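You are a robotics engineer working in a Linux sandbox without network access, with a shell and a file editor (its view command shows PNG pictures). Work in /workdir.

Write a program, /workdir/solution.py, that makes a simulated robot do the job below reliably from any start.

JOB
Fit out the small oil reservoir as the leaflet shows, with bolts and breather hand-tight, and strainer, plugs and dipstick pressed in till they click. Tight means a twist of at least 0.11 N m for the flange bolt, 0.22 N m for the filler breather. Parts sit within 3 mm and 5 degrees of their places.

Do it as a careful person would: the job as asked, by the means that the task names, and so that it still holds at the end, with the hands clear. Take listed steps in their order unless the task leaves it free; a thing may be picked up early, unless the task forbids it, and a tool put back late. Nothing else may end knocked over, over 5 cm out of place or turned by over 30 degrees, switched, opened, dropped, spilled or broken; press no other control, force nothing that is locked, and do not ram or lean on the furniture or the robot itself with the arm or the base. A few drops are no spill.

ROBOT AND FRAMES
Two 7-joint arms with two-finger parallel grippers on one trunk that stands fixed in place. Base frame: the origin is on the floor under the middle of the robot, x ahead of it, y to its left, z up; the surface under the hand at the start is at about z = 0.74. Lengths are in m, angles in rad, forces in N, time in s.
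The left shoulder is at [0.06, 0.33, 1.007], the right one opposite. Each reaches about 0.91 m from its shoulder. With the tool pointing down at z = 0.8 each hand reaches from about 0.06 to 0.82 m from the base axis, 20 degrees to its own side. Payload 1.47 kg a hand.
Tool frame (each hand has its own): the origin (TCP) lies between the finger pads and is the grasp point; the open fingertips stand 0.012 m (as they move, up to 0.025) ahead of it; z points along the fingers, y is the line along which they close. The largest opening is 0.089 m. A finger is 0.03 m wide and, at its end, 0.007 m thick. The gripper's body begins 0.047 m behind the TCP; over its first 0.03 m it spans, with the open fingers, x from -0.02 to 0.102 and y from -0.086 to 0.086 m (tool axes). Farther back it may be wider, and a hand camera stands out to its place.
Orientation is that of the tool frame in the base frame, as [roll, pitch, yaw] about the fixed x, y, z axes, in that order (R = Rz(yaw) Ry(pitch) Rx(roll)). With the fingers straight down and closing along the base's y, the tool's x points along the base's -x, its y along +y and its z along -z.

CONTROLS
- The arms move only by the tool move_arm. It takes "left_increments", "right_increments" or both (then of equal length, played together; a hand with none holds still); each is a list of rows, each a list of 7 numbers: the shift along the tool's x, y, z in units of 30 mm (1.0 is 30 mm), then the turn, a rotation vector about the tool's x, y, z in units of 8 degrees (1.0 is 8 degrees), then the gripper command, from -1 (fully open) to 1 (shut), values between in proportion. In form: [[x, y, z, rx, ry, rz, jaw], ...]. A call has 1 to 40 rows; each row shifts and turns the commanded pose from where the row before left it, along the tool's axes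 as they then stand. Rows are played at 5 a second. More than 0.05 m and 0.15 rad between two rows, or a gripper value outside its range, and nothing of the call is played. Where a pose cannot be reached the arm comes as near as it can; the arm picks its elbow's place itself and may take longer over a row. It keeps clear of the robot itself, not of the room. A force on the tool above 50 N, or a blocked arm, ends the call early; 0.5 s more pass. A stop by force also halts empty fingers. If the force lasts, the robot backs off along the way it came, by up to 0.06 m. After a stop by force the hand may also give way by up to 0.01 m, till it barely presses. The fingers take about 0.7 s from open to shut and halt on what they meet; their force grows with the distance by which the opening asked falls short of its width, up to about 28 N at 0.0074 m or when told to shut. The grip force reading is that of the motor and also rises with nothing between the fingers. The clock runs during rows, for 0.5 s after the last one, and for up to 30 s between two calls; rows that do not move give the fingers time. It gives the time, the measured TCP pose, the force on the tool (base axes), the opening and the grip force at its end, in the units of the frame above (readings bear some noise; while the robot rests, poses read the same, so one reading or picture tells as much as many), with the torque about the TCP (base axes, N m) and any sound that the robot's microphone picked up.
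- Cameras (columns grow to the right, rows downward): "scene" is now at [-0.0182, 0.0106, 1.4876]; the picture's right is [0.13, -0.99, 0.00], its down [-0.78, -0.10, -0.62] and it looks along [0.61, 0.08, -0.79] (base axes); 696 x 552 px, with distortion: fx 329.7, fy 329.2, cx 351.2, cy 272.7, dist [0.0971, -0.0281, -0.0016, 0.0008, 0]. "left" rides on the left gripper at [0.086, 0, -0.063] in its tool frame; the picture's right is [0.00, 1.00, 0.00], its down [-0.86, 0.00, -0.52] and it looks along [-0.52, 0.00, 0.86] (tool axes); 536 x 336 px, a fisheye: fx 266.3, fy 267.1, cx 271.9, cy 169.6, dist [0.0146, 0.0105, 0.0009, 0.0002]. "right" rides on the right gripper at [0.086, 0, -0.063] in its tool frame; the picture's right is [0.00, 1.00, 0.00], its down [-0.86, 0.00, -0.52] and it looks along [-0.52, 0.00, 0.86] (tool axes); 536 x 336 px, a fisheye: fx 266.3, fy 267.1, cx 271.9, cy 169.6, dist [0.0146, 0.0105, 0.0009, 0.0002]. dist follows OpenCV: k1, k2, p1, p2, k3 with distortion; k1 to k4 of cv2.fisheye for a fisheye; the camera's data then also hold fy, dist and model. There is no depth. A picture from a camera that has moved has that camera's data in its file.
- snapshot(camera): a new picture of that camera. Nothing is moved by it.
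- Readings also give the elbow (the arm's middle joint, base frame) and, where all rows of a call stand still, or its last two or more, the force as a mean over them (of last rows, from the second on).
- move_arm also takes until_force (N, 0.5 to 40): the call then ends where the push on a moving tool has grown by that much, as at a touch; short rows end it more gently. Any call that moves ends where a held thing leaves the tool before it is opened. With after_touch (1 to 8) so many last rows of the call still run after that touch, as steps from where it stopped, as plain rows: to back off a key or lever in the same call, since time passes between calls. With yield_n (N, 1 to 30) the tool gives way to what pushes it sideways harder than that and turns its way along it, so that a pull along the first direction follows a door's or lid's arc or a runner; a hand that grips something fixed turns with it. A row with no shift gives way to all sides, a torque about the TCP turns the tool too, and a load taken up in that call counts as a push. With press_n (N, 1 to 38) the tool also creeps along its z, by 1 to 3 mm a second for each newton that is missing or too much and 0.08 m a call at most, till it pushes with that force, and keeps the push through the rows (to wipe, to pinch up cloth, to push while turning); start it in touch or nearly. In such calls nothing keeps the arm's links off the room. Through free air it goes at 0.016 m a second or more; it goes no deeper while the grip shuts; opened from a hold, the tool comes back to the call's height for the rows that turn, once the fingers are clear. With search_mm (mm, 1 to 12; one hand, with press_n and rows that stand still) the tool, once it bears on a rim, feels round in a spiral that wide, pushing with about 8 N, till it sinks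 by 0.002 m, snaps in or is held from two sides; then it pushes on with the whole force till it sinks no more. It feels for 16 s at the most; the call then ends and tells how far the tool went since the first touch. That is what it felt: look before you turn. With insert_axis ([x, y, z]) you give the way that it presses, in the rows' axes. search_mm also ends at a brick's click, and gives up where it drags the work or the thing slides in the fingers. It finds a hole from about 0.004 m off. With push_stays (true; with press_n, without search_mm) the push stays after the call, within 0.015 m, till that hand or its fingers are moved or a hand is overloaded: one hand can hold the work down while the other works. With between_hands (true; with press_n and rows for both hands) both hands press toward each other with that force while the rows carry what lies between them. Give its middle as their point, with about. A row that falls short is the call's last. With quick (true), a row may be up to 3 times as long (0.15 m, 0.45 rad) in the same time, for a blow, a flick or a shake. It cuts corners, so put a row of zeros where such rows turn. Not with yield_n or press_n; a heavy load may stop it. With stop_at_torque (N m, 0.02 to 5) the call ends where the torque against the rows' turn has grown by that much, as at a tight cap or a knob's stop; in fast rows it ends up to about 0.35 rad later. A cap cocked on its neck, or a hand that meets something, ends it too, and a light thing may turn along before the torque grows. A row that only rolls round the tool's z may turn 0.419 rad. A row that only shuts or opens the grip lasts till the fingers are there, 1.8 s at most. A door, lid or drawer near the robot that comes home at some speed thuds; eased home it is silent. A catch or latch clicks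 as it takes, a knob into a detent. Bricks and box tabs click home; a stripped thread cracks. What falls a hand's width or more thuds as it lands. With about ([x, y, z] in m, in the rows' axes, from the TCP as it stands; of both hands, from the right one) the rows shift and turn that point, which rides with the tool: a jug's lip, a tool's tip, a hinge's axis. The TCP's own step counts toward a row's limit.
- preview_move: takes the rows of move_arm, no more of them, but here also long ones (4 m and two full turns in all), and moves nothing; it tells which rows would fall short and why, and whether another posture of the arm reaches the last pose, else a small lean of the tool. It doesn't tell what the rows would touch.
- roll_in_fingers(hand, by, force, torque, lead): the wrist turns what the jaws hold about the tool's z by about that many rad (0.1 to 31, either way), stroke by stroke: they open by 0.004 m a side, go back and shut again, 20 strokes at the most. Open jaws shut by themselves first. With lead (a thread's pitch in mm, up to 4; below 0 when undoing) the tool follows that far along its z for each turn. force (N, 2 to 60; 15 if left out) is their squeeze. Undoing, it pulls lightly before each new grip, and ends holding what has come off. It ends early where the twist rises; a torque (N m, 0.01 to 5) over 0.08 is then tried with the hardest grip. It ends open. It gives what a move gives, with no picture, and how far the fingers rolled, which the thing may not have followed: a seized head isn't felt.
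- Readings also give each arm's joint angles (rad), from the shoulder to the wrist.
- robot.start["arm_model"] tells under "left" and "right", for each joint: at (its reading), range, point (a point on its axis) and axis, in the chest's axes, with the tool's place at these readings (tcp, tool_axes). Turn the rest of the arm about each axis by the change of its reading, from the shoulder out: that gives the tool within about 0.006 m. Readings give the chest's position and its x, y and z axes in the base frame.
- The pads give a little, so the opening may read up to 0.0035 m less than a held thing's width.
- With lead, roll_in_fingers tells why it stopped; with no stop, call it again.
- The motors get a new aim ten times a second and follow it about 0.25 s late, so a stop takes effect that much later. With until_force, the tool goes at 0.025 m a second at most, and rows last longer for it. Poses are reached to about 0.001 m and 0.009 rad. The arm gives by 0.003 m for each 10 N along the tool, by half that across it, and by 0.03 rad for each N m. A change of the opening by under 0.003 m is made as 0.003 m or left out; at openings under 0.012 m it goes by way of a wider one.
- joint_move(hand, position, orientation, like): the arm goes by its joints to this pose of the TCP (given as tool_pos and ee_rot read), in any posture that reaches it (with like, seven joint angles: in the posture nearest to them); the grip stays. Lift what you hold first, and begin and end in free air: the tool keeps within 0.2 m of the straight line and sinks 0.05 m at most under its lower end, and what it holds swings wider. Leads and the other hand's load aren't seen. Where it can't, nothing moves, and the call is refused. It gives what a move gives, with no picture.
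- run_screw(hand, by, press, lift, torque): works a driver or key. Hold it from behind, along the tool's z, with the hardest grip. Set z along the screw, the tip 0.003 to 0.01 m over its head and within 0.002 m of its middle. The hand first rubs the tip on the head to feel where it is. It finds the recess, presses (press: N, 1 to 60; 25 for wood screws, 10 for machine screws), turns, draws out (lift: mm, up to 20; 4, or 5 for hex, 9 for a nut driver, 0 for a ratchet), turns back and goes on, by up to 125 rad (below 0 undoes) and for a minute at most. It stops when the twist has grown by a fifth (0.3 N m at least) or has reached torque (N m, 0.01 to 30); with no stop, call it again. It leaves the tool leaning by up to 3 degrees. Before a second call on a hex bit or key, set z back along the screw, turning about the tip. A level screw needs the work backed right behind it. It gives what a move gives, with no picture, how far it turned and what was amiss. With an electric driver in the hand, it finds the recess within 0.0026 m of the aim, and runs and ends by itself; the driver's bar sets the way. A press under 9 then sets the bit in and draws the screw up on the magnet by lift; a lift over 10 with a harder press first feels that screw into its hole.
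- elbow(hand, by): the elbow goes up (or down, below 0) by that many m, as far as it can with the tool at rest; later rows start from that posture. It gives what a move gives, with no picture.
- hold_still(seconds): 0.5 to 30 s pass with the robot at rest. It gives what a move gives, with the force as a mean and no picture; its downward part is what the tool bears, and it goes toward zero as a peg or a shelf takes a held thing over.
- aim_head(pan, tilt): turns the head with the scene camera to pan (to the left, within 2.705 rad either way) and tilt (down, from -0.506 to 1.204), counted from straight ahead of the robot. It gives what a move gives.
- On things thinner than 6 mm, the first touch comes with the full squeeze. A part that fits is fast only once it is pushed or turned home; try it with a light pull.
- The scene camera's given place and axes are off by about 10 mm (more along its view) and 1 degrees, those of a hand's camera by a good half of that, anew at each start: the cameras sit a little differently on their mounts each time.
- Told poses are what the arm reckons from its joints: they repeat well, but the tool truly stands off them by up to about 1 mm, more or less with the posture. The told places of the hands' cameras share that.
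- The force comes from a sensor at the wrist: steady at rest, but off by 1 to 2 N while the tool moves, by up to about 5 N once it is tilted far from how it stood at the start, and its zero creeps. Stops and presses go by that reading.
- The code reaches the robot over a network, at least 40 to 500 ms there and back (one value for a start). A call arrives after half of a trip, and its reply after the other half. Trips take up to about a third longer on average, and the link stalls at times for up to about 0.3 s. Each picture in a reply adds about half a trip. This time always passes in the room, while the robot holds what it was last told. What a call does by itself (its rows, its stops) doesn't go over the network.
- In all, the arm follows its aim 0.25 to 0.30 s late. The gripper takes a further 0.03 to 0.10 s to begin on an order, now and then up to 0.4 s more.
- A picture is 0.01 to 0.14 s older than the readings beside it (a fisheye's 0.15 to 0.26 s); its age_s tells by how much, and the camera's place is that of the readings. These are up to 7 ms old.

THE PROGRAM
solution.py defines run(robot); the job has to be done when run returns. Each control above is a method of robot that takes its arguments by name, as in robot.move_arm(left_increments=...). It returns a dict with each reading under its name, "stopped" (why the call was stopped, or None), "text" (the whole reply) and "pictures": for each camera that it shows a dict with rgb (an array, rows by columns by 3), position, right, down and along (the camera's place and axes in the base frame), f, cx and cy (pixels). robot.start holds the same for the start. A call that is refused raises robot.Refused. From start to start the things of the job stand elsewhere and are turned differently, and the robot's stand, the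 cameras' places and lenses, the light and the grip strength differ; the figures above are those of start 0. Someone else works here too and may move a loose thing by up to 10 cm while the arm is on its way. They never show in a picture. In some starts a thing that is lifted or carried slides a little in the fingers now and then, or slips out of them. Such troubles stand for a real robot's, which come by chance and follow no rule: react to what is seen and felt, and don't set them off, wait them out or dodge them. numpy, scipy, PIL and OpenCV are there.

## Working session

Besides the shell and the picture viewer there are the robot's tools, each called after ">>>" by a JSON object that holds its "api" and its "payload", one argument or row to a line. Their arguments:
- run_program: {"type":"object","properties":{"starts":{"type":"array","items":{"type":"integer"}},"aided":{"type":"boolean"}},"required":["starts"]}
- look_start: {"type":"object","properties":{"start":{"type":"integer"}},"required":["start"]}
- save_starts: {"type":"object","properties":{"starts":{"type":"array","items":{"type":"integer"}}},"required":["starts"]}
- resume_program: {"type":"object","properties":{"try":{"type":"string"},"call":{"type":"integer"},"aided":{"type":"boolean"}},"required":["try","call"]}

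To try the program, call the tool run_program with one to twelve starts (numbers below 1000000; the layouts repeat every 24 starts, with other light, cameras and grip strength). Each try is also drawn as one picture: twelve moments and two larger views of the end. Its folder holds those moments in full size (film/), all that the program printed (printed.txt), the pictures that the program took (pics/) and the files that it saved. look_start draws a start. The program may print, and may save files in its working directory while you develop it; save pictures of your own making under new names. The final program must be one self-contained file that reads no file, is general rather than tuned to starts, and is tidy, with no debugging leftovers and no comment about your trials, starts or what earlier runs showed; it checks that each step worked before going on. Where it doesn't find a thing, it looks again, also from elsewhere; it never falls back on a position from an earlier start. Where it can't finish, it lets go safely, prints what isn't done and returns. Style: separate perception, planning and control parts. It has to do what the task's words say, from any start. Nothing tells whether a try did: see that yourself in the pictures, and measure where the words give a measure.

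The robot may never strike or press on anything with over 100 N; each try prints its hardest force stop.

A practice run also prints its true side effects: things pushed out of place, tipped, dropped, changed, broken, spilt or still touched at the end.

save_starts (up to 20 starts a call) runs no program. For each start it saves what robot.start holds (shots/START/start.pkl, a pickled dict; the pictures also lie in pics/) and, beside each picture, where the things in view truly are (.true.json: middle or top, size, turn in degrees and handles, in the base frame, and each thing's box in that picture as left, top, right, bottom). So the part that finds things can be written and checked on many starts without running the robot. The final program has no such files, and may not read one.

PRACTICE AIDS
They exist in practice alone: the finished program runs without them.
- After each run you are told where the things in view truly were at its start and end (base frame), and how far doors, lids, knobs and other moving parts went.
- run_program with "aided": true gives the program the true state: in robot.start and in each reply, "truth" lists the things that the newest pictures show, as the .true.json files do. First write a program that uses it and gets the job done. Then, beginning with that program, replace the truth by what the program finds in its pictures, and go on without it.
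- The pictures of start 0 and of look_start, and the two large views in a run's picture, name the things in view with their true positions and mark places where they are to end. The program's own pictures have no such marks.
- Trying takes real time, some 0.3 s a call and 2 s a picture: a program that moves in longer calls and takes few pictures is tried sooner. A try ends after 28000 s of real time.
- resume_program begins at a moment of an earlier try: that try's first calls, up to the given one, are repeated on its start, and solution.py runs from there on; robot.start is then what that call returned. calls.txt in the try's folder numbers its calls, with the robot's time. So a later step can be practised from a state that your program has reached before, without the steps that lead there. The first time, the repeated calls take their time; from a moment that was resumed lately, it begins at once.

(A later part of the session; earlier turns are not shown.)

```bash
cd /workdir && cat src/h_job.py
```

```text
# ======================================================================================
# The job
# ======================================================================================

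BENCH = 0.74
# Spots to look at, from the reservoir's middle, to see all of the bench.
SURVEY = np.array([(-0.17, 0.1), (-0.12, 0.4), (0.08, 0.35), (0.17, 0.1),
                   (-0.17, -0.1), (-0.12, -0.4), (0.15, -0.38), (0.18, -0.15)])


class Fitter:
    """Does the leaflet's steps: looks, plans one trip of a part, makes it, checks it, and so on."""

    def __init__(self, robot):
        self.link = Link(robot)
        self.hands = [Hand(self.link, name) for name in ("left", "right")]
        self.arms = [hand.arm for hand in self.hands]
        self.scene = None
        self.searches = 0

    # ---- Hands

    def hand_of(self, arm):
        return self.hands[self.arms.index(arm)]

    def park(self, hand):
        if not hand.parked:
            hand.travel(hand.home, terrain_of(self.scene, wary=True))
            with suppress(Trouble):
                hand.unwind(hand.home)

    def use(self, arm):
        """The hand of this arm, with its elbow up and the other hand out of its way."""
        for hand in self.hands:
            if hand.arm is not arm or abs(hand.read("joint angles")[2]) > 1.2:
                self.park(hand)
        return self.hand_of(arm)

    def nearest_hand(self, point):
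        return self.use(min(self.hands, key=lambda hand: hand.arm.distance(point) + 0.12 * hand.parked).arm)

    def release(self, hand):
        """Open the jaws a little and lift them off. Returns what they held."""
        thing = hand.thing and hand.let_go()
        hand.open(hand.gap + 0.011)
        hand.glide(raised(hand.pose, 0.05) if abs(hand.pose[4]) < 1 else backed(hand.pose, 0.05), step=0.02)
        return thing

    def recover(self):
        """Put down whatever is held and bring both hands to their parking places."""
        for hand in sorted(self.hands, key=lambda hand: bool(hand.thing)):
            for put_down in (self.set_down, self.set_down, self.lower):
                if hand.thing:
                    with suppress(Trouble):
                        put_down(hand)
            if not hand.parked:
                try:
                    self.release(hand)
                    self.park(hand)
                except Trouble:
                    with suppress(Trouble):
                        hand.follow([raised(hand.pose, 0.1)], step=0.02)
                        hand.unwind(hand.home)

    # ---- Looking

    def look_at(self, hand, point, count, distance, slant, terrain, sightlines, earlier=()):
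        """Views of this point from different sides, also from those of the `earlier` views."""
        views = []
        for _ in range(count):
            pose = plan_view(hand.arm, terrain, hand.pose, point, distance, slant,
                             [view.camera.at for view in (*earlier, *views)], sightlines)
            if pose is not None:
                hand.travel(pose, terrain)
                views.append(hand.look())
        return views

    def get_bearings(self):
        for hand in self.hands:
            hand.unwind(hand.home)
        for pan, tilt in ((0, 0.85), (0.25, 0.75), (-0.25, 0.95)):
            self.link.call("aim_head", pan=pan, tilt=tilt)
            rough, match = find_tank(View(self.link.call("snapshot", camera="scene")["pictures"]["scene"]), BENCH)
            if match > 0.5:
                break
        else:
            raise Trouble("the reservoir is not in sight")
        self.scene = Scene(rough)
        for hand in self.hands:
            self.calibrate(self.use(hand.arm), rough)
        self.search(self.scene.things)

    def calibrate(self, hand, rough):
        """Find how the hand's camera sits, and where the reservoir is for this hand, by sight and by touch."""
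        terrain, views, eyes, hand.tank = terrain_of(self.scene, wary=True), [], [], rough
        while len(views) < 4:
            pose = plan_view(hand.arm, terrain, hand.pose, hand.tank.at, 0.19, 25 * DEG, eyes[-3:])
            if pose is None or len(eyes) > 9:
                raise Trouble(f"the {hand.name} camera does not show the reservoir clearly")
            hand.travel(pose, terrain)
            view = hand.look()
            eyes.append(view.camera.at)
            view.tank, share = tank_in_view(view, hand.tank, 0.01 if views else 0.04)
            if share > 0.55:
                views.append(view)
                hand.mount, hand.tank = calibrate(views, rough, 2 * MM)
        self.scene.tank = hand.tank
        tap = plan_tap(hand.arm, terrain_of(self.scene, wary=True), hand.tank.out(grid([-0.03, 0.03], [-0.05, 0.05], [0])))
        over = tap and self.tap(hand, tap.pose, 0.012, terrain)
        if over is not None:
            hand.mount, hand.tank = calibrate(views, hand.tank.moved(UP * over), 0.4 * MM)
        for view in views:
            view.mount(hand.mount)
        self.scene.tank, hand.bench_tint = hand.tank, bench_tint(views, hand.tank)

    def tap(self, hand, pose, margin, terrain, press=False):
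        """How far over this pose the shut fingertips come to rest on something; None if they meet nothing."""
        hand.shut()
        hand.travel(raised(pose, margin), terrain)
        hand.settle(raised(pose, margin))
        met = hand.touch(raised(pose, -0.008))
        if met and press:
            hand.press_home()
        over = hand.pose[2] - pose[2] if met else None
        hand.glide(raised(hand.pose, 0.04))
        return over

    def search(self, wanted):
        """Look for lost things round their last places, then for the wanted ones all over the bench."""
        scene = self.scene
        for thing in scene.lost():
            if thing.frame is not None and not thing.known:
                scene.find(self.survey(np.r_[thing.frame.at[:2], scene.z + 0.01], 3, 20 * DEG))
        for last_chance in (False, False, True):
            if all(thing.known for thing in wanted):
                break
            if last_chance:
                scene.mistakes.clear()
            shift = level(2.4 * self.searches) * 0.05 * bool(self.searches)
            slant, self.searches = (8 + 12 * (self.searches % 3)) * DEG, self.searches + 1
            spots = scene.tank.out(np.c_[SURVEY, np.full(len(SURVEY), 0.01 - BENCH_BELOW_FLANGE)] + shift)
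            scene.find([view for spot, on_right in zip(spots, SURVEY[:, 1] < 0)
                        for view in self.survey(spot, 1, slant, self.arms[int(on_right != last_chance)])])

    def survey(self, point, count, slant, arm=None):
        hand = self.use(arm) if arm else self.nearest_hand(point)
        hand.open(OPENING)
        return self.look_at(hand, point, count, 0.31, slant, terrain_of(self.scene, wary=True),
                            Terrain(self.scene.tank, [(TANK, self.scene.tank)]))

    def inspect(self, hand, thing):
        """Measure a loose part from close by, and make sure that its neighbours are where they were."""
        scene, kind = self.scene, thing.kind
        hand.open(OPENING)
        views = self.look_at(hand, thing.frame.out(kind.anchor), 2, 0.2 if kind.radius > 0.05 else 0.16,
                             (35, 22, 45)[(thing.setbacks - 1) % 3] * DEG, terrain_of(scene), terrain_of(scene, thing))
        if not views:
            scene.distrust(thing)
            raise Trouble(f"there is no close view of the {kind.name}")
        moved = scene.notice_changes(views, thing)
        if not scene.measure(thing, views):
            raise Trouble(f"the {kind.name} is not where it was")
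        if moved:
            self.search([])
        return views

    def find_on_seat(self, thing, seat):
        """Look whether the part sits on this seat; from two more sides before denying it."""
        scene, views = self.scene, []
        point = scene.tank.out(seat.home + seat.kind.anchor)
        hand = self.nearest_hand(point)
        hand.open(OPENING)
        for count in (1, 2):
            views += self.look_at(hand, point, count, 0.2 if seat.kind.radius > 0.05 else 0.16, 40 * DEG,
                                  terrain_of(scene, wary=not thing.known), terrain_of(scene, thing), views)
            if views and scene.find_on_seat(thing, seat, views, hand.tank):
                return True
        return False

    # ---- Bringing a part

    def pick(self, hand, thing, move, views):
        scene, kind, grasp = self.scene, thing.kind, move.grasp
        over, gap = raised(move.pose, 0.05), grasp.grip.width + move.slack
        thing.failed += (move.pose[3],)
        roomy = terrain_of(scene, thing).room(clouds_at(over[None], hand_cloud(89)), Terrain.EASY)[0] > 0
        hand.open(OPENING if roomy else gap)
        hand.travel(over, terrain_of(scene))
        view = hand.look()
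        thing.frame = refine(kind, [view, *views], thing.frame, scene.solids(thing))
        if scene.notice_changes([view]):
            raise Trouble(f"something has moved round the {kind.name}")
        pose = np.r_[move.pose[:3] + thing.frame.at - tool_frame(move.pose).out(grasp.held.at), move.pose[3:]]
        hand.open(gap)
        if hand.touch(pose, force=4) and hand.miss(pose) > 2.5 * MM:
            raise Trouble(f"the fingers met something on their way to the {kind.name}")
        hand.settle(pose)
        held = hand.tool.inverse() @ thing.frame
        if not hand.grip(grasp.grip):
            if hand.gap < 3 * MM:
                scene.distrust(thing)
            raise Trouble(f"the fingers did not shut on the {kind.name} as they should")
        hand.grasp = replace(grasp, held=Frame(held.at - [0, held.out(grasp.grip.middle)[1], 0], grasp.held.axes))
        hand.thing, thing.known = thing, False

    def check_grasp(self, hand):
        """Correct the grasp by what the hand's camera shows, and return that view."""
        view, grasp = hand.look(), hand.grasp
        held, share = fit_in_hand(grasp.kind, view, grasp.held, self.scene.solids())
        note('in hand', grasp.kind.name, (held.at - grasp.held.at) * 1e3, rotvec_of(held.axes @ grasp.held.axes.T) / DEG, share, truth=(grasp.kind, view.tool @ held))
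        if share < 0.2:
            raise Trouble(f"the {grasp.kind.name} has shifted in the fingers")
        hand.grasp = replace(grasp, held=held)
        return view

    def hand_over(self, giver, taker, handover):
        terrain, taken = terrain_of(self.scene), handover.grasp
        giver.travel(backed(handover.giving, APPROACH), terrain)
        taker.open(taken.grip.width + 0.02)
        taker.travel(backed(handover.taking, APPROACH), terrain)
        giver.glide(handover.giving)
        part = giver.tool @ giver.grasp.held
        taker.glide(backed(taking_pose(part, taken, handover.taking[3]), 0.04))
        views = [taker.look(), giver.look()]
        seen, share = fit_offered(taken.kind, views, part, [screen for view in views for screen in view.fingers])
        note('offered', (seen.at - part.at) * 1e3, share, truth=(taken.kind, seen))
        if share < 0.2:
            raise Trouble(f"the {taken.kind.name} has shifted in the fingers")
        pose = taking_pose(seen, taken, handover.taking[3])
        if taker.touch(pose, force=4):
            raise Trouble("the fingers met something at the handover")
        taker.settle(pose)
        held = taker.tool.inverse() @ seen
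        if not taker.grip(taken.grip):
            raise Trouble("the second hand did not get hold of the part")
        taker.thing, taker.grasp = giver.let_go(), replace(taken, held=Frame(held.at * [1, 0, 1], taken.held.axes))
        giver.open(giver.gap + 0.02)
        taker.glide(backed(pose, APPROACH))
        giver.glide(backed(handover.giving, APPROACH))
        self.park(giver)

    def put(self, hand, move, seat):
        """Bring the held part onto its seat, press it in if it is to click, and let go."""
        scene, tank, heading = self.scene, hand.tank, move.pose[3]
        hand.travel(raised(move.pose, seat.clear + 0.012), terrain_of(scene))
        for attempt in range(4):
            view, grasp = self.check_grasp(hand), hand.grasp
            tank = scene.sight_seat([view], tank, seat, [(seat.kind.shape, view.tool @ grasp.held)])
            note('seat', (tank.out(seat.home) - hand.tank.out(seat.home)) * 1e3, tank.yaw, hand.tank.yaw)
            if seat.keyed:
                heading += wrap(tank.yaw - grasp.spin - heading, np.pi)
            pose = grasp.poses(tank.out(seat.home), heading)[0]
            if self.insert(hand, seat, pose, feel=attempt > 0):
                break
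            hand.glide(raised(hand.pose, max(seat.clear + 0.012 - self.height(hand, seat), 0.005)), step=0.01)
        else:
            raise Trouble(f"the {seat.kind.name} does not go in")
        note('put', (hand.pose - pose)[:3] * 1e3)
        thing = hand.let_go()
        scene.record(thing, Frame(tank.out(seat.home), about_z(heading + grasp.spin)))
        thing.seat, thing.turned, thing.done = seat, 0, seat.clicks and self.link.clicked
        self.release(hand)

    def insert(self, hand, seat, pose, feel):
        """Lower the held part toward the pose that holds it home, feeling for the hole if told to.

        Tells whether it went in: with a click, or so that it holds against a light pull, if it is to.
        """
        hand.settle(raised(pose, seat.clear + 0.004))
        self.link.clicked = False
        hand.touch(raised(pose, seat.bears - 0.004))
        note('touch', (hand.pose - pose)[:3] * 1e3)
        entered = self.has_entered(hand, seat)
        if feel and not entered:
            hand.feel_in()
            note('felt', (hand.pose - pose)[:3] * 1e3)
            entered = self.has_entered(hand, seat)
        if not entered or not seat.clicks:
            return entered
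        hand.press_home()
        return self.link.clicked or hand.touch(raised(hand.pose, 0.006))

    @staticmethod
    def height(hand, seat):
        """Of the held part over its home."""
        return (hand.tool.out(hand.grasp.held.at) - hand.tank.out(seat.home))[2]

    def has_entered(self, hand, seat):
        """Whether the held part is down in its seat. If the hand stands too high, the part may have slid in it."""
        if self.height(hand, seat) > seat.bears + 3 * MM:
            self.check_grasp(hand)
        return self.height(hand, seat) <= seat.bears + 3 * MM

    def set_down(self, hand, move=None):
        """Leave the held part on the bench: as planned, or else on any free spot."""
        terrain = terrain_of(self.scene)
        pose = move.pose if move else plan_set_down(hand.arm, self.scene, terrain, hand.grasp, hand.tool.at)
        if pose is None:
            raise Trouble(f"there is no room to put the {hand.thing.kind.name} down")
        hand.travel(raised(pose, 0.02), terrain)
        hand.touch(raised(pose, -0.01))
        self.release(hand).known = True

    def lower(self, hand):
        """Leave the held part on whatever is straight beneath it."""
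        hand.touch(shifted(hand.pose, UP * (self.scene.z - hand.pose[2])))
        self.release(hand)

    def rake(self, thing):
        """Draw a part that cannot be gripped out of its corner."""
        rake = plan_rake(self.arms, terrain_of(self.scene, thing), thing)
        if rake is None:
            self.scene.distrust(thing)
            raise Trouble(f"no way to take the {thing.kind.name} was found")
        note('rake', rake.pose[3:] / DEG, rake.pull * 1e3, truth=(thing.kind, thing.frame))
        hand = self.use(rake.arm)
        hand.shut()
        hand.travel(raised(rake.pose, 0.03), terrain_of(self.scene))
        thing.frame, thing.known = thing.frame.moved(rake.pull / 2), False
        hand.touch(raised(rake.pose, -1 * MM))
        bearing_down = raised(hand.pose, -1 * MM)
        hand.follow([bearing_down, shifted(bearing_down, rake.pull)], step=3 * MM, until_force=20)
        hand.glide(raised(hand.pose, 0.05), step=0.02)

    def look_for(self, seats):
        """Look for the lost parts of these seats: first on a seat over which one was lost, then on the bench."""
        scene = self.scene
        for seat in seats:
            for thing in scene.lost(seat.kind):
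                over_it = thing.frame and np.hypot(*(scene.tank.into(thing.frame.at) - seat.home)[:2]) < 0.03
                if over_it and self.find_on_seat(thing, seat):
                    thing.seat = seat
        if lost := scene.lost(*(seat.kind for seat in seats)):
            self.search(lost)

    def advance(self, seats):
        """Make one trip of a part toward one of these seats."""
        scene = self.scene
        choices = pairings(self.arms, scene, seats)
        if not choices:
            raise Trouble(f"no {seats[0].kind.name} is in sight")
        thing, seat, arm = choices[0]
        thing.setbacks += 1
        views = self.inspect(self.use(arm), thing)
        plan = plan_trip(self.arms, scene, thing, seat)
        if plan is None:
            return self.rake(thing)
        note('plan', thing.kind.name, plan.pick.arm.name, plan.pick.pose[4] / DEG, plan.pick.cost, bool(plan.handover), plan.seat is seat, plan.put.cost if plan.put else 'shift', truth=(thing.kind, thing.frame))
        hand = self.use(plan.pick.arm)
        self.pick(hand, thing, plan.pick, views)
        hand.glide(raised(hand.pose, 0.1 if thing.kind is DIPSTICK else 0.04), step=0.015)
        if plan.handover:
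            giver, hand = hand, self.hand_of(plan.put.arm)
            self.hand_over(giver, hand, plan.handover)
        if plan.seat is seat:
            self.put(hand, plan.put, seat)
        else:
            self.set_down(hand, plan.put)
        thing.setbacks, thing.failed = 0, ()

    # ---- Making a part fast

    def finish(self, thing):
        """Make sure that a part is on its seat, and press or screw it in if that is still to be done."""
        if thing.seat.clicks:
            self.push_in(thing)
        elif not thing.turned and not self.find_on_seat(thing, thing.seat):
            thing.seat = None
            raise Trouble(f"the {thing.kind.name} does not sit on its seat")
        elif thing.seat.tight:
            self.screw(thing)
        thing.done = True

    def push_in(self, thing):
        """Press a part that stands in its seat home with the shut fingertips."""
        seat, terrain = thing.seat, terrain_of(self.scene, thing)
        top = seat.home[None] + UP * thing.kind.half_height
        taps = [tap for hand in self.hands if (tap := plan_tap(hand.arm, terrain, hand.tank.out(top)))]
        self.link.clicked, over = False, None
        if tap := min(taps, key=lambda tap: tap.cost + 0.3 * self.hand_of(tap.arm).parked, default=None):
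            over = self.tap(self.use(tap.arm), tap.pose, seat.bears + 0.01, terrain_of(self.scene), press=True)
        note('pushed', self.link.clicked, over or -1)
        if not self.link.clicked and (over is None or abs(over) > 2 * MM):
            thing.seat = None
            raise Trouble(f"the {thing.kind.name} does not click in")

    def screw(self, thing):
        scene, seat = self.scene, thing.seat
        terrain = terrain_of(scene, thing)
        ways = [way for hand in self.hands if (way := plan_strokes(hand.arm, terrain, hand.tank, seat))]
        if not ways:
            raise Trouble(f"neither hand can turn the {thing.kind.name}")
        way = min(ways, key=lambda way: way.cost + 0.3 * self.hand_of(way.arm).parked)
        hand, grasp = self.use(way.arm), way.grasp
        home = hand.tank.out(seat.home)
        note('strokes', way.arm.name, grasp.lean / DEG, grasp.held.at * 1e3, way.highest - way.lowest)

        def stroke_start():
            heading = way.highest - (way.highest - thing.frame.yaw) % (60 * DEG)
            return raised(grasp.poses(home, heading)[0], max(seat.height(thing.turned), 0))

        hand.open(grasp.grip.width + 0.011)
        hand.travel(raised(stroke_start(), 0.03), terrain_of(scene))
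        home = scene.sight_seat([hand.look()], hand.tank, seat).out(seat.home)
        if hand.touch(stroke_start(), force=4):
            raise Trouble(f"the fingers met something on their way to the {thing.kind.name}")
        while seat.height(thing.turned) > -2 * seat.lead:
            hand.settle(stroke_start())
            if self.stroke(hand, thing, grasp.grip, home, stroke_start()[3] - way.lowest):
                if seat.height(thing.turned) > 2 * MM:
                    raise Trouble(f"the {thing.kind.name} binds before it is down")
                self.release(hand)
                return
            hand.open(grasp.grip.width + 0.011)
            hand.swivel(home, (stroke_start()[3] - hand.pose[3] + 0.5) % (2 * np.pi) - 0.5, pace=0.28, quick=True)
        thing.seat = None
        raise Trouble(f"the {thing.kind.name} does not come tight")

    def stroke(self, hand, thing, grip, home, angle):
        """Grip the part and screw it in by this angle at most. Tells whether it came tight."""
        seat, slack = thing.seat, hand.twist(home)
        if not hand.grip(grip):
            raise Trouble(f"the fingers did not shut on the {thing.kind.name} as they should")
        end, twists = thing.turned + angle, []
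        while thing.turned < end - 0.05 or twists:
            before = hand.pose[3]
            if twists:
                hand.swivel(home, -0.02)
                twists.append(hand.twist(home) - slack)
            elif hand.swivel(home, -min(end - thing.turned, 4.5), seat.lead,
                             0.14 if seat.height(thing.turned) > seat.lead else 0.07, stop_at_torque=seat.tight)["stopped"]:
                twists = [0]
            thing.turned += wrap(before - hand.pose[3] - 2.3) + 2.3
            thing.frame = Frame(thing.frame.at, about_z(hand.pose[3]))
            note('stroke', thing.turned, twists[-1:] or 0, hand.gap * 1e3, hand.read('wrist_force'))
            if twists and max(twists) > (1.5 if len(twists) < 20 else 1.15) * seat.tight:
                return True
            if len(twists) > 25 or len(twists) > 10 and max(twists) < 0.4 * seat.tight:
                twists = []
        return False

    # ---- The steps

    def unfinished(self, seats):
        return [seat for seat in seats if not any(thing.seat is seat and thing.done for thing in self.scene.things)]

    def waiting(self):
        return [thing for thing in self.scene.things if thing.seat and not thing.done]

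    def do_step(self, seats):
        for _ in range(6 + 6 * len(seats)):
            try:
                if not self.waiting():
                    self.look_for(self.unfinished(seats))
                if not self.waiting():
                    self.advance(self.unfinished(seats))
                for thing in self.waiting():
                    self.finish(thing)
            except Trouble as trouble:
                print(f"Trying again: {trouble}.")
                self.recover()
            if not self.unfinished(seats):
                return
        raise Trouble("too many tries have failed")


def run(robot):
    fitter = Fitter(robot)
    try:
        fitter.get_bearings()
        for seats in LEAFLET_STEPS:
            fitter.do_step(seats)
    except Trouble as trouble:
        print(f"Giving up: {trouble}.")
    if fitter.scene:
        fitter.recover()
    seats = [seat for step in LEAFLET_STEPS for seat in step]
    undone = fitter.unfinished(seats) if fitter.scene else seats
    print("Not fitted: " + ", ".join(seat.kind.name for seat in undone) + "." if undone else "All parts are fitted.")
```

```bash
cd /workdir && cat src/d_finding.py
```

```text
def bench_tint(views, tank):
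    """The colour of the bench round the reservoir, as this camera shows it."""
    points = tank.out(grid(span(-0.22, 0.22, 0.01), span(-0.45, 0.45, 0.01), [-BENCH_BELOW_FLANGE]))
    colours = []
    for view in views:
        pixels, shown = view.shows(points, [(TANK, tank)])
        colours.append(view.sample(view.rgb, pixels[None])[0, shown])
    colours = np.vstack(colours)
    red, green, blue = np.log(colours[colours.max(1) <= max(CLIPPED, np.percentile(colours.max(1), 5))] + 8.0).T
    return np.median([red - blue, red + blue - 2 * green], 1)


def resting(kind, tilts, step):
    """The frames in which the thing can rest with these tilts, its anchor over the origin."""
    def angles(period):
        return span(0, period, step)[:-1] if period else [0]

    frames = []
    for tilt in tilts:
        for azimuth, spin in grid(angles(2 * np.pi if np.sin(tilt) > 0.01 else 0), angles(kind.period)):
            axes = about_z(azimuth) @ turn([0, tilt, 0]) @ about_z(spin)
            height = -(kind.shape.corners @ axes[2]).min() + (0 if tilt else kind.lift)
            frames.append(Frame(np.r_[-(axes @ kind.anchor)[:2], height], axes))
    return frames


class BenchMap:
    """Views laid together on level planes, to find things on the bench by their colours."""
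    CELL, COARSE = 2 * MM, 4

    def __init__(self, views, outline):
        self.views, self.low = views, outline.min(0)[:2]
        self.size = self.COARSE * np.ceil(np.ptp(outline, axis=0)[:2] / self.CELL / self.COARSE).astype(int)
        self.coarse = [low + self.CELL * (np.arange(0, size, self.COARSE) + (self.COARSE - 1) / 2)
                       for low, size in zip(self.low, self.size)]
        rim = sample_lines(outline, np.roll(outline, -1, 0), 0.01)[0]
        self.beyond = [cv2.fillPoly(np.ones(view.size[::-1], np.uint8), [np.int32(view.project(rim).clip(-4000, 4000))], 0)
                       for view in views]

    def place(self, cells):
        return self.low + self.CELL * np.asarray(cells)

    def fuse(self, images, z, screens):
        """The weighted mean of one image for each view on this plane, and where it is known."""
        points = grid(*self.coarse, [z]).reshape(*(self.size // self.COARSE), 3)
        total = weight = 0
        for view, image, beyond in zip(self.views, images, self.beyond):
            covered = np.max([beyond, *(view.silhouette(*screen) for screen in [*view.fingers, *screens])], 0)
            pixels, rays = view.project(points), view.camera.at - points
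            trust = view.in_picture(pixels) * (0.3 * rays[..., 2].clip(0) / (rays ** 2).sum(2)) ** 3
            u, v, trust = cv2.split(cv2.resize(np.dstack([pixels, trust]).astype(np.float32), self.size[::-1]))
            trust = trust * (cv2.remap(cv2.dilate(covered, np.ones((4, 4))), u, v, cv2.INTER_NEAREST, borderValue=1) == 0)
            total, weight = total + trust * cv2.remap(image, u, v, cv2.INTER_LINEAR), weight + trust
        return total / (weight + 1e-9), (weight > 0.06).astype(np.float32)

    def stencil(self, kind, frame):
        """The thing's painted part from above, and a band round it."""
        reach = int(np.linalg.norm(frame.out(kind.paint)[:, :2], axis=1).max() / self.CELL) + 8
        inside = np.zeros((2 * reach + 1,) * 2, np.float32)
        for solid in kind.shape.solids[kind.painted]:
            cells = np.round(frame.out(solid.corners)[:, 1::-1] / self.CELL + reach).astype(np.int32)
            cv2.fillConvexPoly(inside, cv2.convexHull(cells), 1)
        apart = ndimage.distance_transform_edt(inside == 0)
        return inside, np.float32((apart > 1.5) & (apart < 6))

    def spot(self, kind, z, screens, count):
        """The likeliest frames of the thing on a top at this height."""
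        images = [view.likeness(kind.tint) for view in self.views]
        frames, scores, planes = resting(kind, kind.tilts, np.clip(9 * MM / kind.radius, 5 * DEG, 60 * DEG)), [], {}
        for frame in frames:
            height = round((frame.out(kind.anchor)[2] + frame.out(kind.paint)[:, 2].max()) / 2 / 0.004) * 0.004
            if height not in planes:
                like, known = self.fuse(images, z + height, screens)
                planes[height] = like * known, known
            inside, band = self.stencil(kind, frame)
            means = [cv2.filter2D(planes[height][0], -1, part, borderType=cv2.BORDER_CONSTANT)
                     / np.maximum(cv2.filter2D(planes[height][1], -1, part, borderType=cv2.BORDER_CONSTANT), least * part.sum())
                     for part, least in ((inside, 0.75), (band, 0.3))]
            scores.append(means[0] - means[1])
        which = np.argmax(scores, 0)
        return [frames[which[cell]].moved(np.r_[self.place(cell), z])
                for cell in self.peaks(np.max(scores, 0), 0.2, 1.5 * min(kind.radius, 0.06), count)]

    def spot_lumps(self, radius, z, known, count):
        """The places at this height where edges that no known thing accounts for run every way, as round a small part."""
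        masks, densities = [np.ones(view.size[::-1], np.uint8) for view in self.views], []
        for view, mask in zip(self.views, masks):
            for pixel in np.vstack([trace(view, *solid).pixels for solid in known]):
                cv2.circle(mask, np.round(pixel).astype(int).tolist(), 3, 0, -1)
        for direction in range(0, View.BINS, 2):
            edges, seen = self.fuse([view.edges[direction] * mask for view, mask in zip(self.views, masks)], z, [])
            densities.append(cv2.GaussianBlur(edges * seen, (0, 0), 0.7 * radius / self.CELL))
        return [np.r_[self.place(cell), z] for cell in self.peaks(np.min(densities, 0), 0, 1.2 * radius, count)]

    def peaks(self, scores, least, apart, count):
        cells = []
        while len(cells) < count and scores.max() > least:
            cells.append(np.unravel_index(scores.argmax(), scores.shape))
            cv2.circle(scores, (int(cells[-1][1]), int(cells[-1][0])), int(apart / self.CELL), 0, -1)
        return cells


@dataclass
class Sighting:
    """A thing's place, with how well its colour and its edges bear that out (0 to 1)."""
    frame: Frame
    colour: float
    edges: float

    @property
    def score(self):
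        return (self.colour + 2 * self.edges) / 3

    @property
    def gone(self):
        return self.edges < 0.2 and self.colour < 0.6


def sighting(kind, views, frame, screens):
    colours = []
    for view in views:
        pixels, shown = view.shows(frame.out(kind.swatches), screens)
        colours += [*view.sample(view.likeness(kind.tint), pixels[None])[0, shown]]
    return Sighting(frame, sum(colours) / max(len(colours), 10), share_seen(views, kind.shape, frame, screens))


def best_views(kind, views, frame, screens, count):
    """The views that show the thing largest."""
    sizes = np.array([view.shows(frame.out(kind.swatches), screens)[1].mean() / np.linalg.norm(view.camera.at - frame.at)
                      for view in views])
    return [views[i] for i in np.argsort(-sizes)[:count] if sizes[i] > 0.3 * sizes.max()]


def refine(kind, views, frame, screens):
    """Fit a resting thing closely. One that stands on an end is kept plumb."""
    lean = 0.06 if np.sin(frame.tilt) > 0.01 else 0
    return fit(views, kind.shape, frame, np.diag([2 * MM, 2 * MM, 1 * MM, lean, lean, 0.06]), screens)


def merit(views, shape, frame, screens):
    return search(views, shape, [frame], np.zeros((1, 3)), screens)[0]


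def rough_fits(kind, views, frames, reach, lifts, screens):
    """The thing's best placements from these starting frames, shifted sideways by up to `reach` and up by `lifts`:
    the very best, and the best of each other way in which its axis may point."""
    pixel = min(view.pixel_at(frames[0].at) for view in views)
    shifts = grid(*[span(-reach, reach, max(1.6 * pixel, reach / 10))] * 2, lifts)
    tries = sorted((search(views, kind.shape, [frame], shifts, screens) for frame in frames), key=lambda found: -found[0])
    rivals = []
    for _, frame in tries:
        if all(frame.axis @ rival.axis < np.cos(35 * DEG) for rival in rivals):
            rivals.append(frame)
    return {*rivals[:6], *(frame for _, frame in tries[:3])}


def best_fit(kind, views, frames, screens):
    return max((refine(kind, views, frame, screens) for frame in frames),
               key=lambda frame: merit(views, kind.shape, frame, screens))


def upright_fit(kind, views, rough, z, reach, lifts, screens):
    """The best placement of a thing that only stands upright, within `reach` of its rough one or of a quarter turn of it."""
    yaws = np.add.outer(span(-reach, reach, max(2 * MM, reach / 10)) / kind.radius, np.arange(0, kind.period - 0.1, np.pi / 2))
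    middle = np.r_[rough.out(kind.anchor)[:2], z + kind.lift + kind.half_height + kind.anchor[2]]
    frames = [Frame(middle, about_z(rough.yaw + yaw)) @ Frame(-kind.anchor) for yaw in yaws.ravel()]
    return best_fit(kind, views, rough_fits(kind, views, frames or [rough], reach, lifts, screens), screens)


def recognise(kind, views, rough, z, screens, lifts=(0,), tilts=None):
    """Find out how a thing rests on a top at height z, or `lifts` over it, near its rough place."""
    if len(kind.tilts) > 1:
        spot = np.r_[rough.out(kind.anchor)[:2], z]
        frames = [frame.moved(spot) for frame in resting(kind, tilts or kind.tilts, 20 * DEG)]
        coarse = [view.shrunk(np.clip(ROUGH_RADIUS * view.pixel_at(spot) / kind.shape.radius, 0.33, 1)) for view in views]
        frames = rough_fits(kind, coarse, frames, max(8 * MM, 0.45 * kind.shape.radius), lifts, screens)
        frames = [refine(kind, coarse, frame, screens) for frame in frames]
        return sighting(kind, views, best_fit(kind, views, frames, screens), screens)
    wide = [kind.radius / 4, kind.radius / 8] if kind.radius > 0.1 else [max(kind.radius / 5, 8 * MM)]
    for reach in (*wide, 8 * MM):
        rough = upright_fit(kind, views, rough, z, reach, lifts, screens)
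    return sighting(kind, views, rough, screens)


def recognise_leaflet(views, spots, z, screens):
    """Fit the leaflet from these rough places, at first in views so coarse that they do not show its print."""
    for reach, scale in ((52 * MM, 0.27), (26 * MM, 0.54), (8 * MM, 1)):
        coarse = [view.shrunk(scale) for view in views]
        spots = [upright_fit(LEAFLET, coarse, spot, z, reach, [0], screens) for spot in spots]
    return sighting(LEAFLET, views, best_fit(LEAFLET, views, spots, screens), screens)


def fit_in_hand(kind, view, held, screens):
    """Where the held thing is in the tool's axes, allowing for a slide and a spin, and the share of its edges seen."""
    across, still, wide = view.tool.axes[:, 1], np.zeros(3), kind.radius > 0.05
    along = np.cross(across, UP)
    shifts = grid(span(-2 * MM, 10 * MM, 0.5 * MM), span(-3 * MM, 3 * MM, 1 * MM) if wide else [0]) @ np.array([-UP, along])
    frames = [view.tool @ held @ Frame(still, about_z(spin)) for spin in (span(-20, 20, 1) * DEG if wide else [0])]
    frame = search([view], kind.shape, frames, shifts, screens)[1]
    freedoms = np.array([[*along * 0.7 * MM, *still], [*across * 0.5 * MM, *still], [*UP * 3 * MM, *still],
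                         [*still, *across * 0.01], [*still, *frame.axis * 0.06]])
    frame = fit([view], kind.shape, frame, freedoms, screens)
    return view.tool.inverse() @ frame, share_seen([view], kind.shape, frame, screens)


def fit_offered(kind, views, frame, screens):
    """Where a part that one hand offers to the other is, as both cameras show it, and the share of its edges seen."""
    shifts = grid(*[span(-3 * MM, 3 * MM, 0.75 * MM)] * 2, span(-8 * MM, 3 * MM, 0.75 * MM))
    frame = search(views, kind.shape, [frame], shifts, screens)[1]
    frame = fit(views, kind.shape, frame, np.diag([1 * MM] * 3 + [0.03] * 3), screens)
    return frame, share_seen(views, kind.shape, frame, screens)


@dataclass(eq=False)
class Thing:
    kind: Kind
    frame: Frame = None     # where it was last known to be
    known: bool = False     # whether it is still taken to be there
    seat: Seat = None       # on which it has been put
    done: bool = False      # whether it has been made fast there and checked
    turned: float = 0       # how far it has been screwed in
    setbacks: int = 0       # how often a trip with it has failed
    failed: tuple = ()      # the headings with which the fingers did not get hold of it
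    doubts: int = 0         # how often a passing look has missed it


class Scene:
    """What is known of the bench and of the things on it."""
    SEEN = 0.40     # the score from which a sighting counts
    # The order of looking: large things first. Kinds that look alike vie for the same spots.
    TIERS = [(LEAFLET,), (GASKET,), (COVER,), (HOLDER,), (STAND,), (DIPSTICK,), (STRAINER, BREATHER),
             (SCREEN, BLUE_PLUG, RED_PLUG), (BOLT,)]

    def __init__(self, tank):
        self.tank = tank
        self.things = [Thing(kind) for tier in self.TIERS for kind in tier
                       for _ in range(len(BOLT_HOLES) if kind is BOLT else 1)]
        self.rest = []          # the shape and frame of the gasket's rest
        self.mistakes = []      # kinds and places at which a close look found nothing

    @property
    def z(self):
        return self.tank.at[2] - BENCH_BELOW_FLANGE

    @property
    def outline(self):
        return self.tank.out(BENCH_TOP)

    @property
    def feet(self):
        """The heads of the bolts that hold the reservoir down."""
        return self.tank.out(np.array([(*at, -128) for at in FEET_AT]) * MM)

    def all(self, kind):
        return [thing for thing in self.things if thing.kind is kind]

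    def solids(self, *leaving_out):
        """The shape and frame of everything whose place is known."""
        return [(TANK, self.tank), *self.rest,
                *((thing.kind.shape, thing.frame) for thing in self.things if thing.known and thing not in leaving_out)]

    def lost(self, *kinds):
        return [thing for thing in self.things if not thing.known and (not kinds or thing.kind in kinds)]

    def find(self, views):
        """Look for the lost things in these views."""
        chart = BenchMap(views, self.outline)
        for tier in self.TIERS:
            seen = [(kind, found) for kind in tier if self.lost(kind) for found in self.candidates(kind, chart)]
            for kind, found in sorted(seen, key=lambda pair: -self.credit(*pair)):
                taken = any(other.known and np.linalg.norm(other.frame.at - found.frame.at) < 1.5 * kind.radius
                            for other in self.things if other.kind in tier)
                if self.lost(kind) and not taken and self.credit(kind, found) > self.SEEN:
                    self.record(self.lost(kind)[0], found.frame)

    def candidates(self, kind, chart):
        screens, feet = self.solids(), self.feet + UP * 16 * MM
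        spots = chart.spot(kind, self.z, screens, len(self.lost(kind)) + 2)
        if kind is LEAFLET and spots:
            return [recognise_leaflet(chart.views, spots, self.z, screens)]
        if kind is DIPSTICK:
            spots += [stand.frame for stand in self.all(STAND) if stand.known]
        if kind is BOLT:        # its colour does not set it off from the reservoir's feet
            spots += map(Frame, feet)
        seen = []
        for spot in spots:
            by_foot = np.linalg.norm(feet - spot.at, axis=1).min() < 0.03
            if views := best_views(kind, chart.views, spot, screens, 3):
                seen.append(recognise(kind, views, spot, self.z, screens, (0, 12 * MM) if by_foot else (0,)))
        return [found for found in seen if self.plausible(kind, found.frame)]

    def plausible(self, kind, frame):
        """Whether a thing can rest like this: outside the reservoir's walls and feet, and on its end if on a foot."""
        corners = frame.out(kind.shape.corners)
        perched = corners[:, 2].min() > self.z + 8 * MM and np.sin(frame.tilt) > 0.1
        return not perched and not self.is_foot(frame) and TANK.contains(self.tank.into(corners)).mean() < 0.15

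    def is_foot(self, frame):
        """Whether what was seen here is one of the bolts that hold the reservoir down."""
        return np.linalg.norm(self.feet - frame.at, axis=1).min() < 13 * MM

    def credit(self, kind, found):
        """A sighting's score, less something for each time that a close look there found nothing."""
        return found.score - 0.1 * sum(kind is other and np.linalg.norm(at - found.frame.at) < 0.01
                                       for other, at in self.mistakes)

    def record(self, thing, frame):
        if thing.frame and np.linalg.norm(frame.at - thing.frame.at) > 0.015:
            thing.failed = ()
        thing.frame, thing.known = frame, True
        if thing.kind is GASKET and not self.rest:
            self.rest = [(REST.shape, Frame(np.r_[frame.at[:2], self.z + REST.half_height], frame.axes))]

    def distrust(self, thing):
        thing.known = False
        self.mistakes.append((thing.kind, thing.frame.at))

    def measure(self, thing, views):
        """Find the thing exactly in close views of it. Tells whether it is there."""
        kind, screens = thing.kind, self.solids(thing)
        below = thing.frame.out(kind.shape.corners)[:, 2].min()
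        top = below if below > self.z + 0.04 else self.z
        lifts = span(-kind.lift, 0 if kind.lift else 24 * MM, 3 * MM)
        found = recognise(kind, views, thing.frame, top, screens, lifts)
        if kind.low_grips and (found.score < 0.52 or found.frame.tilt > 10 * DEG):
            propped = recognise(kind, views, thing.frame, top, screens, lifts[:3], tuple(span(20, 160, 20) * DEG))
            found = max(found, propped, key=lambda one: one.score - 0.02 * (one is propped))
        note('measured', kind.name, found.colour, found.edges)
        thing.frame = found.frame
        if found.score < self.SEEN or self.is_foot(found.frame):
            self.distrust(thing)
        return thing.known

    def sight_seat(self, views, tank, seat, hiding=()):
        """The reservoir's frame, corrected by what these views show round the seat."""
        cover = self.all(COVER)[0]
        if seat.on_cover:
            shape, local, screens = COVER.shape, Frame(cover.seat.home), self.solids(cover)
        else:
            shape, local, screens = TANK, Frame(np.zeros(3)), self.solids()[1:]
        frame = fit(views, shape, tank @ local, np.diag([1.5 * MM, 1.5 * MM, 0, 0, 0, 0.008]), [*screens, *hiding])
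        return frame @ local.inverse()

    def find_on_seat(self, thing, seat, views, tank):
        """Tells whether these views show the part sitting on this seat, and if so, takes note of how."""
        kind, screens = thing.kind, self.solids(thing)
        spins = span(0, kind.period, 10 * DEG)[:-1] if kind.period and not seat.keyed else [0]
        frames = [tank @ Frame(seat.home, about_z(spin)) for spin in spins]
        shifts = grid(*[span(-1 * MM, 1 * MM, 1 * MM)] * 2, span(-1 * MM, seat.bears + 2 * MM, 1 * MM))
        frame = search(views, kind.shape, frames, shifts, screens)[1]
        frame = fit(views, kind.shape, frame, np.diag([0.5 * MM, 0.5 * MM, 1 * MM, 0, 0, 0.03]), screens)
        found, off = sighting(kind, views, frame, screens), tank.into(frame.at) - seat.home
        note('on seat', kind.name, found.colour, found.edges, off * 1e3, truth=(kind, frame))
        if found.edges < 0.3 or found.colour < 0.3 or np.hypot(*off[:2]) > 3 * MM or off[2] > seat.bears + 3 * MM:
            return False
        self.record(thing, Frame(tank.out(seat.home), frame.axes))
        return True

    def notice_changes(self, views, *leaving_out):
        """Forget the places of loose things that these views show to be gone. Tells whether there were any."""
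        gone = []
        for thing in self.things:
            if not thing.known or thing.seat or thing in leaving_out or thing.kind is LEAFLET or thing.doubts > 1:
                continue
            screens, points = self.solids(thing), thing.frame.out(thing.kind.swatches)
            showing = [view for view in views if view.shows(points, screens)[1].mean() > 0.6
                       and np.linalg.norm(view.camera.at - thing.frame.at) < 0.3]
            if showing:
                frame = refine(thing.kind, showing, thing.frame, screens)
                if sighting(thing.kind, showing, frame, screens).gone:
                    gone.append(thing)
        for thing in gone:
            thing.known, thing.doubts = False, thing.doubts + 1
        return bool(gone)
```

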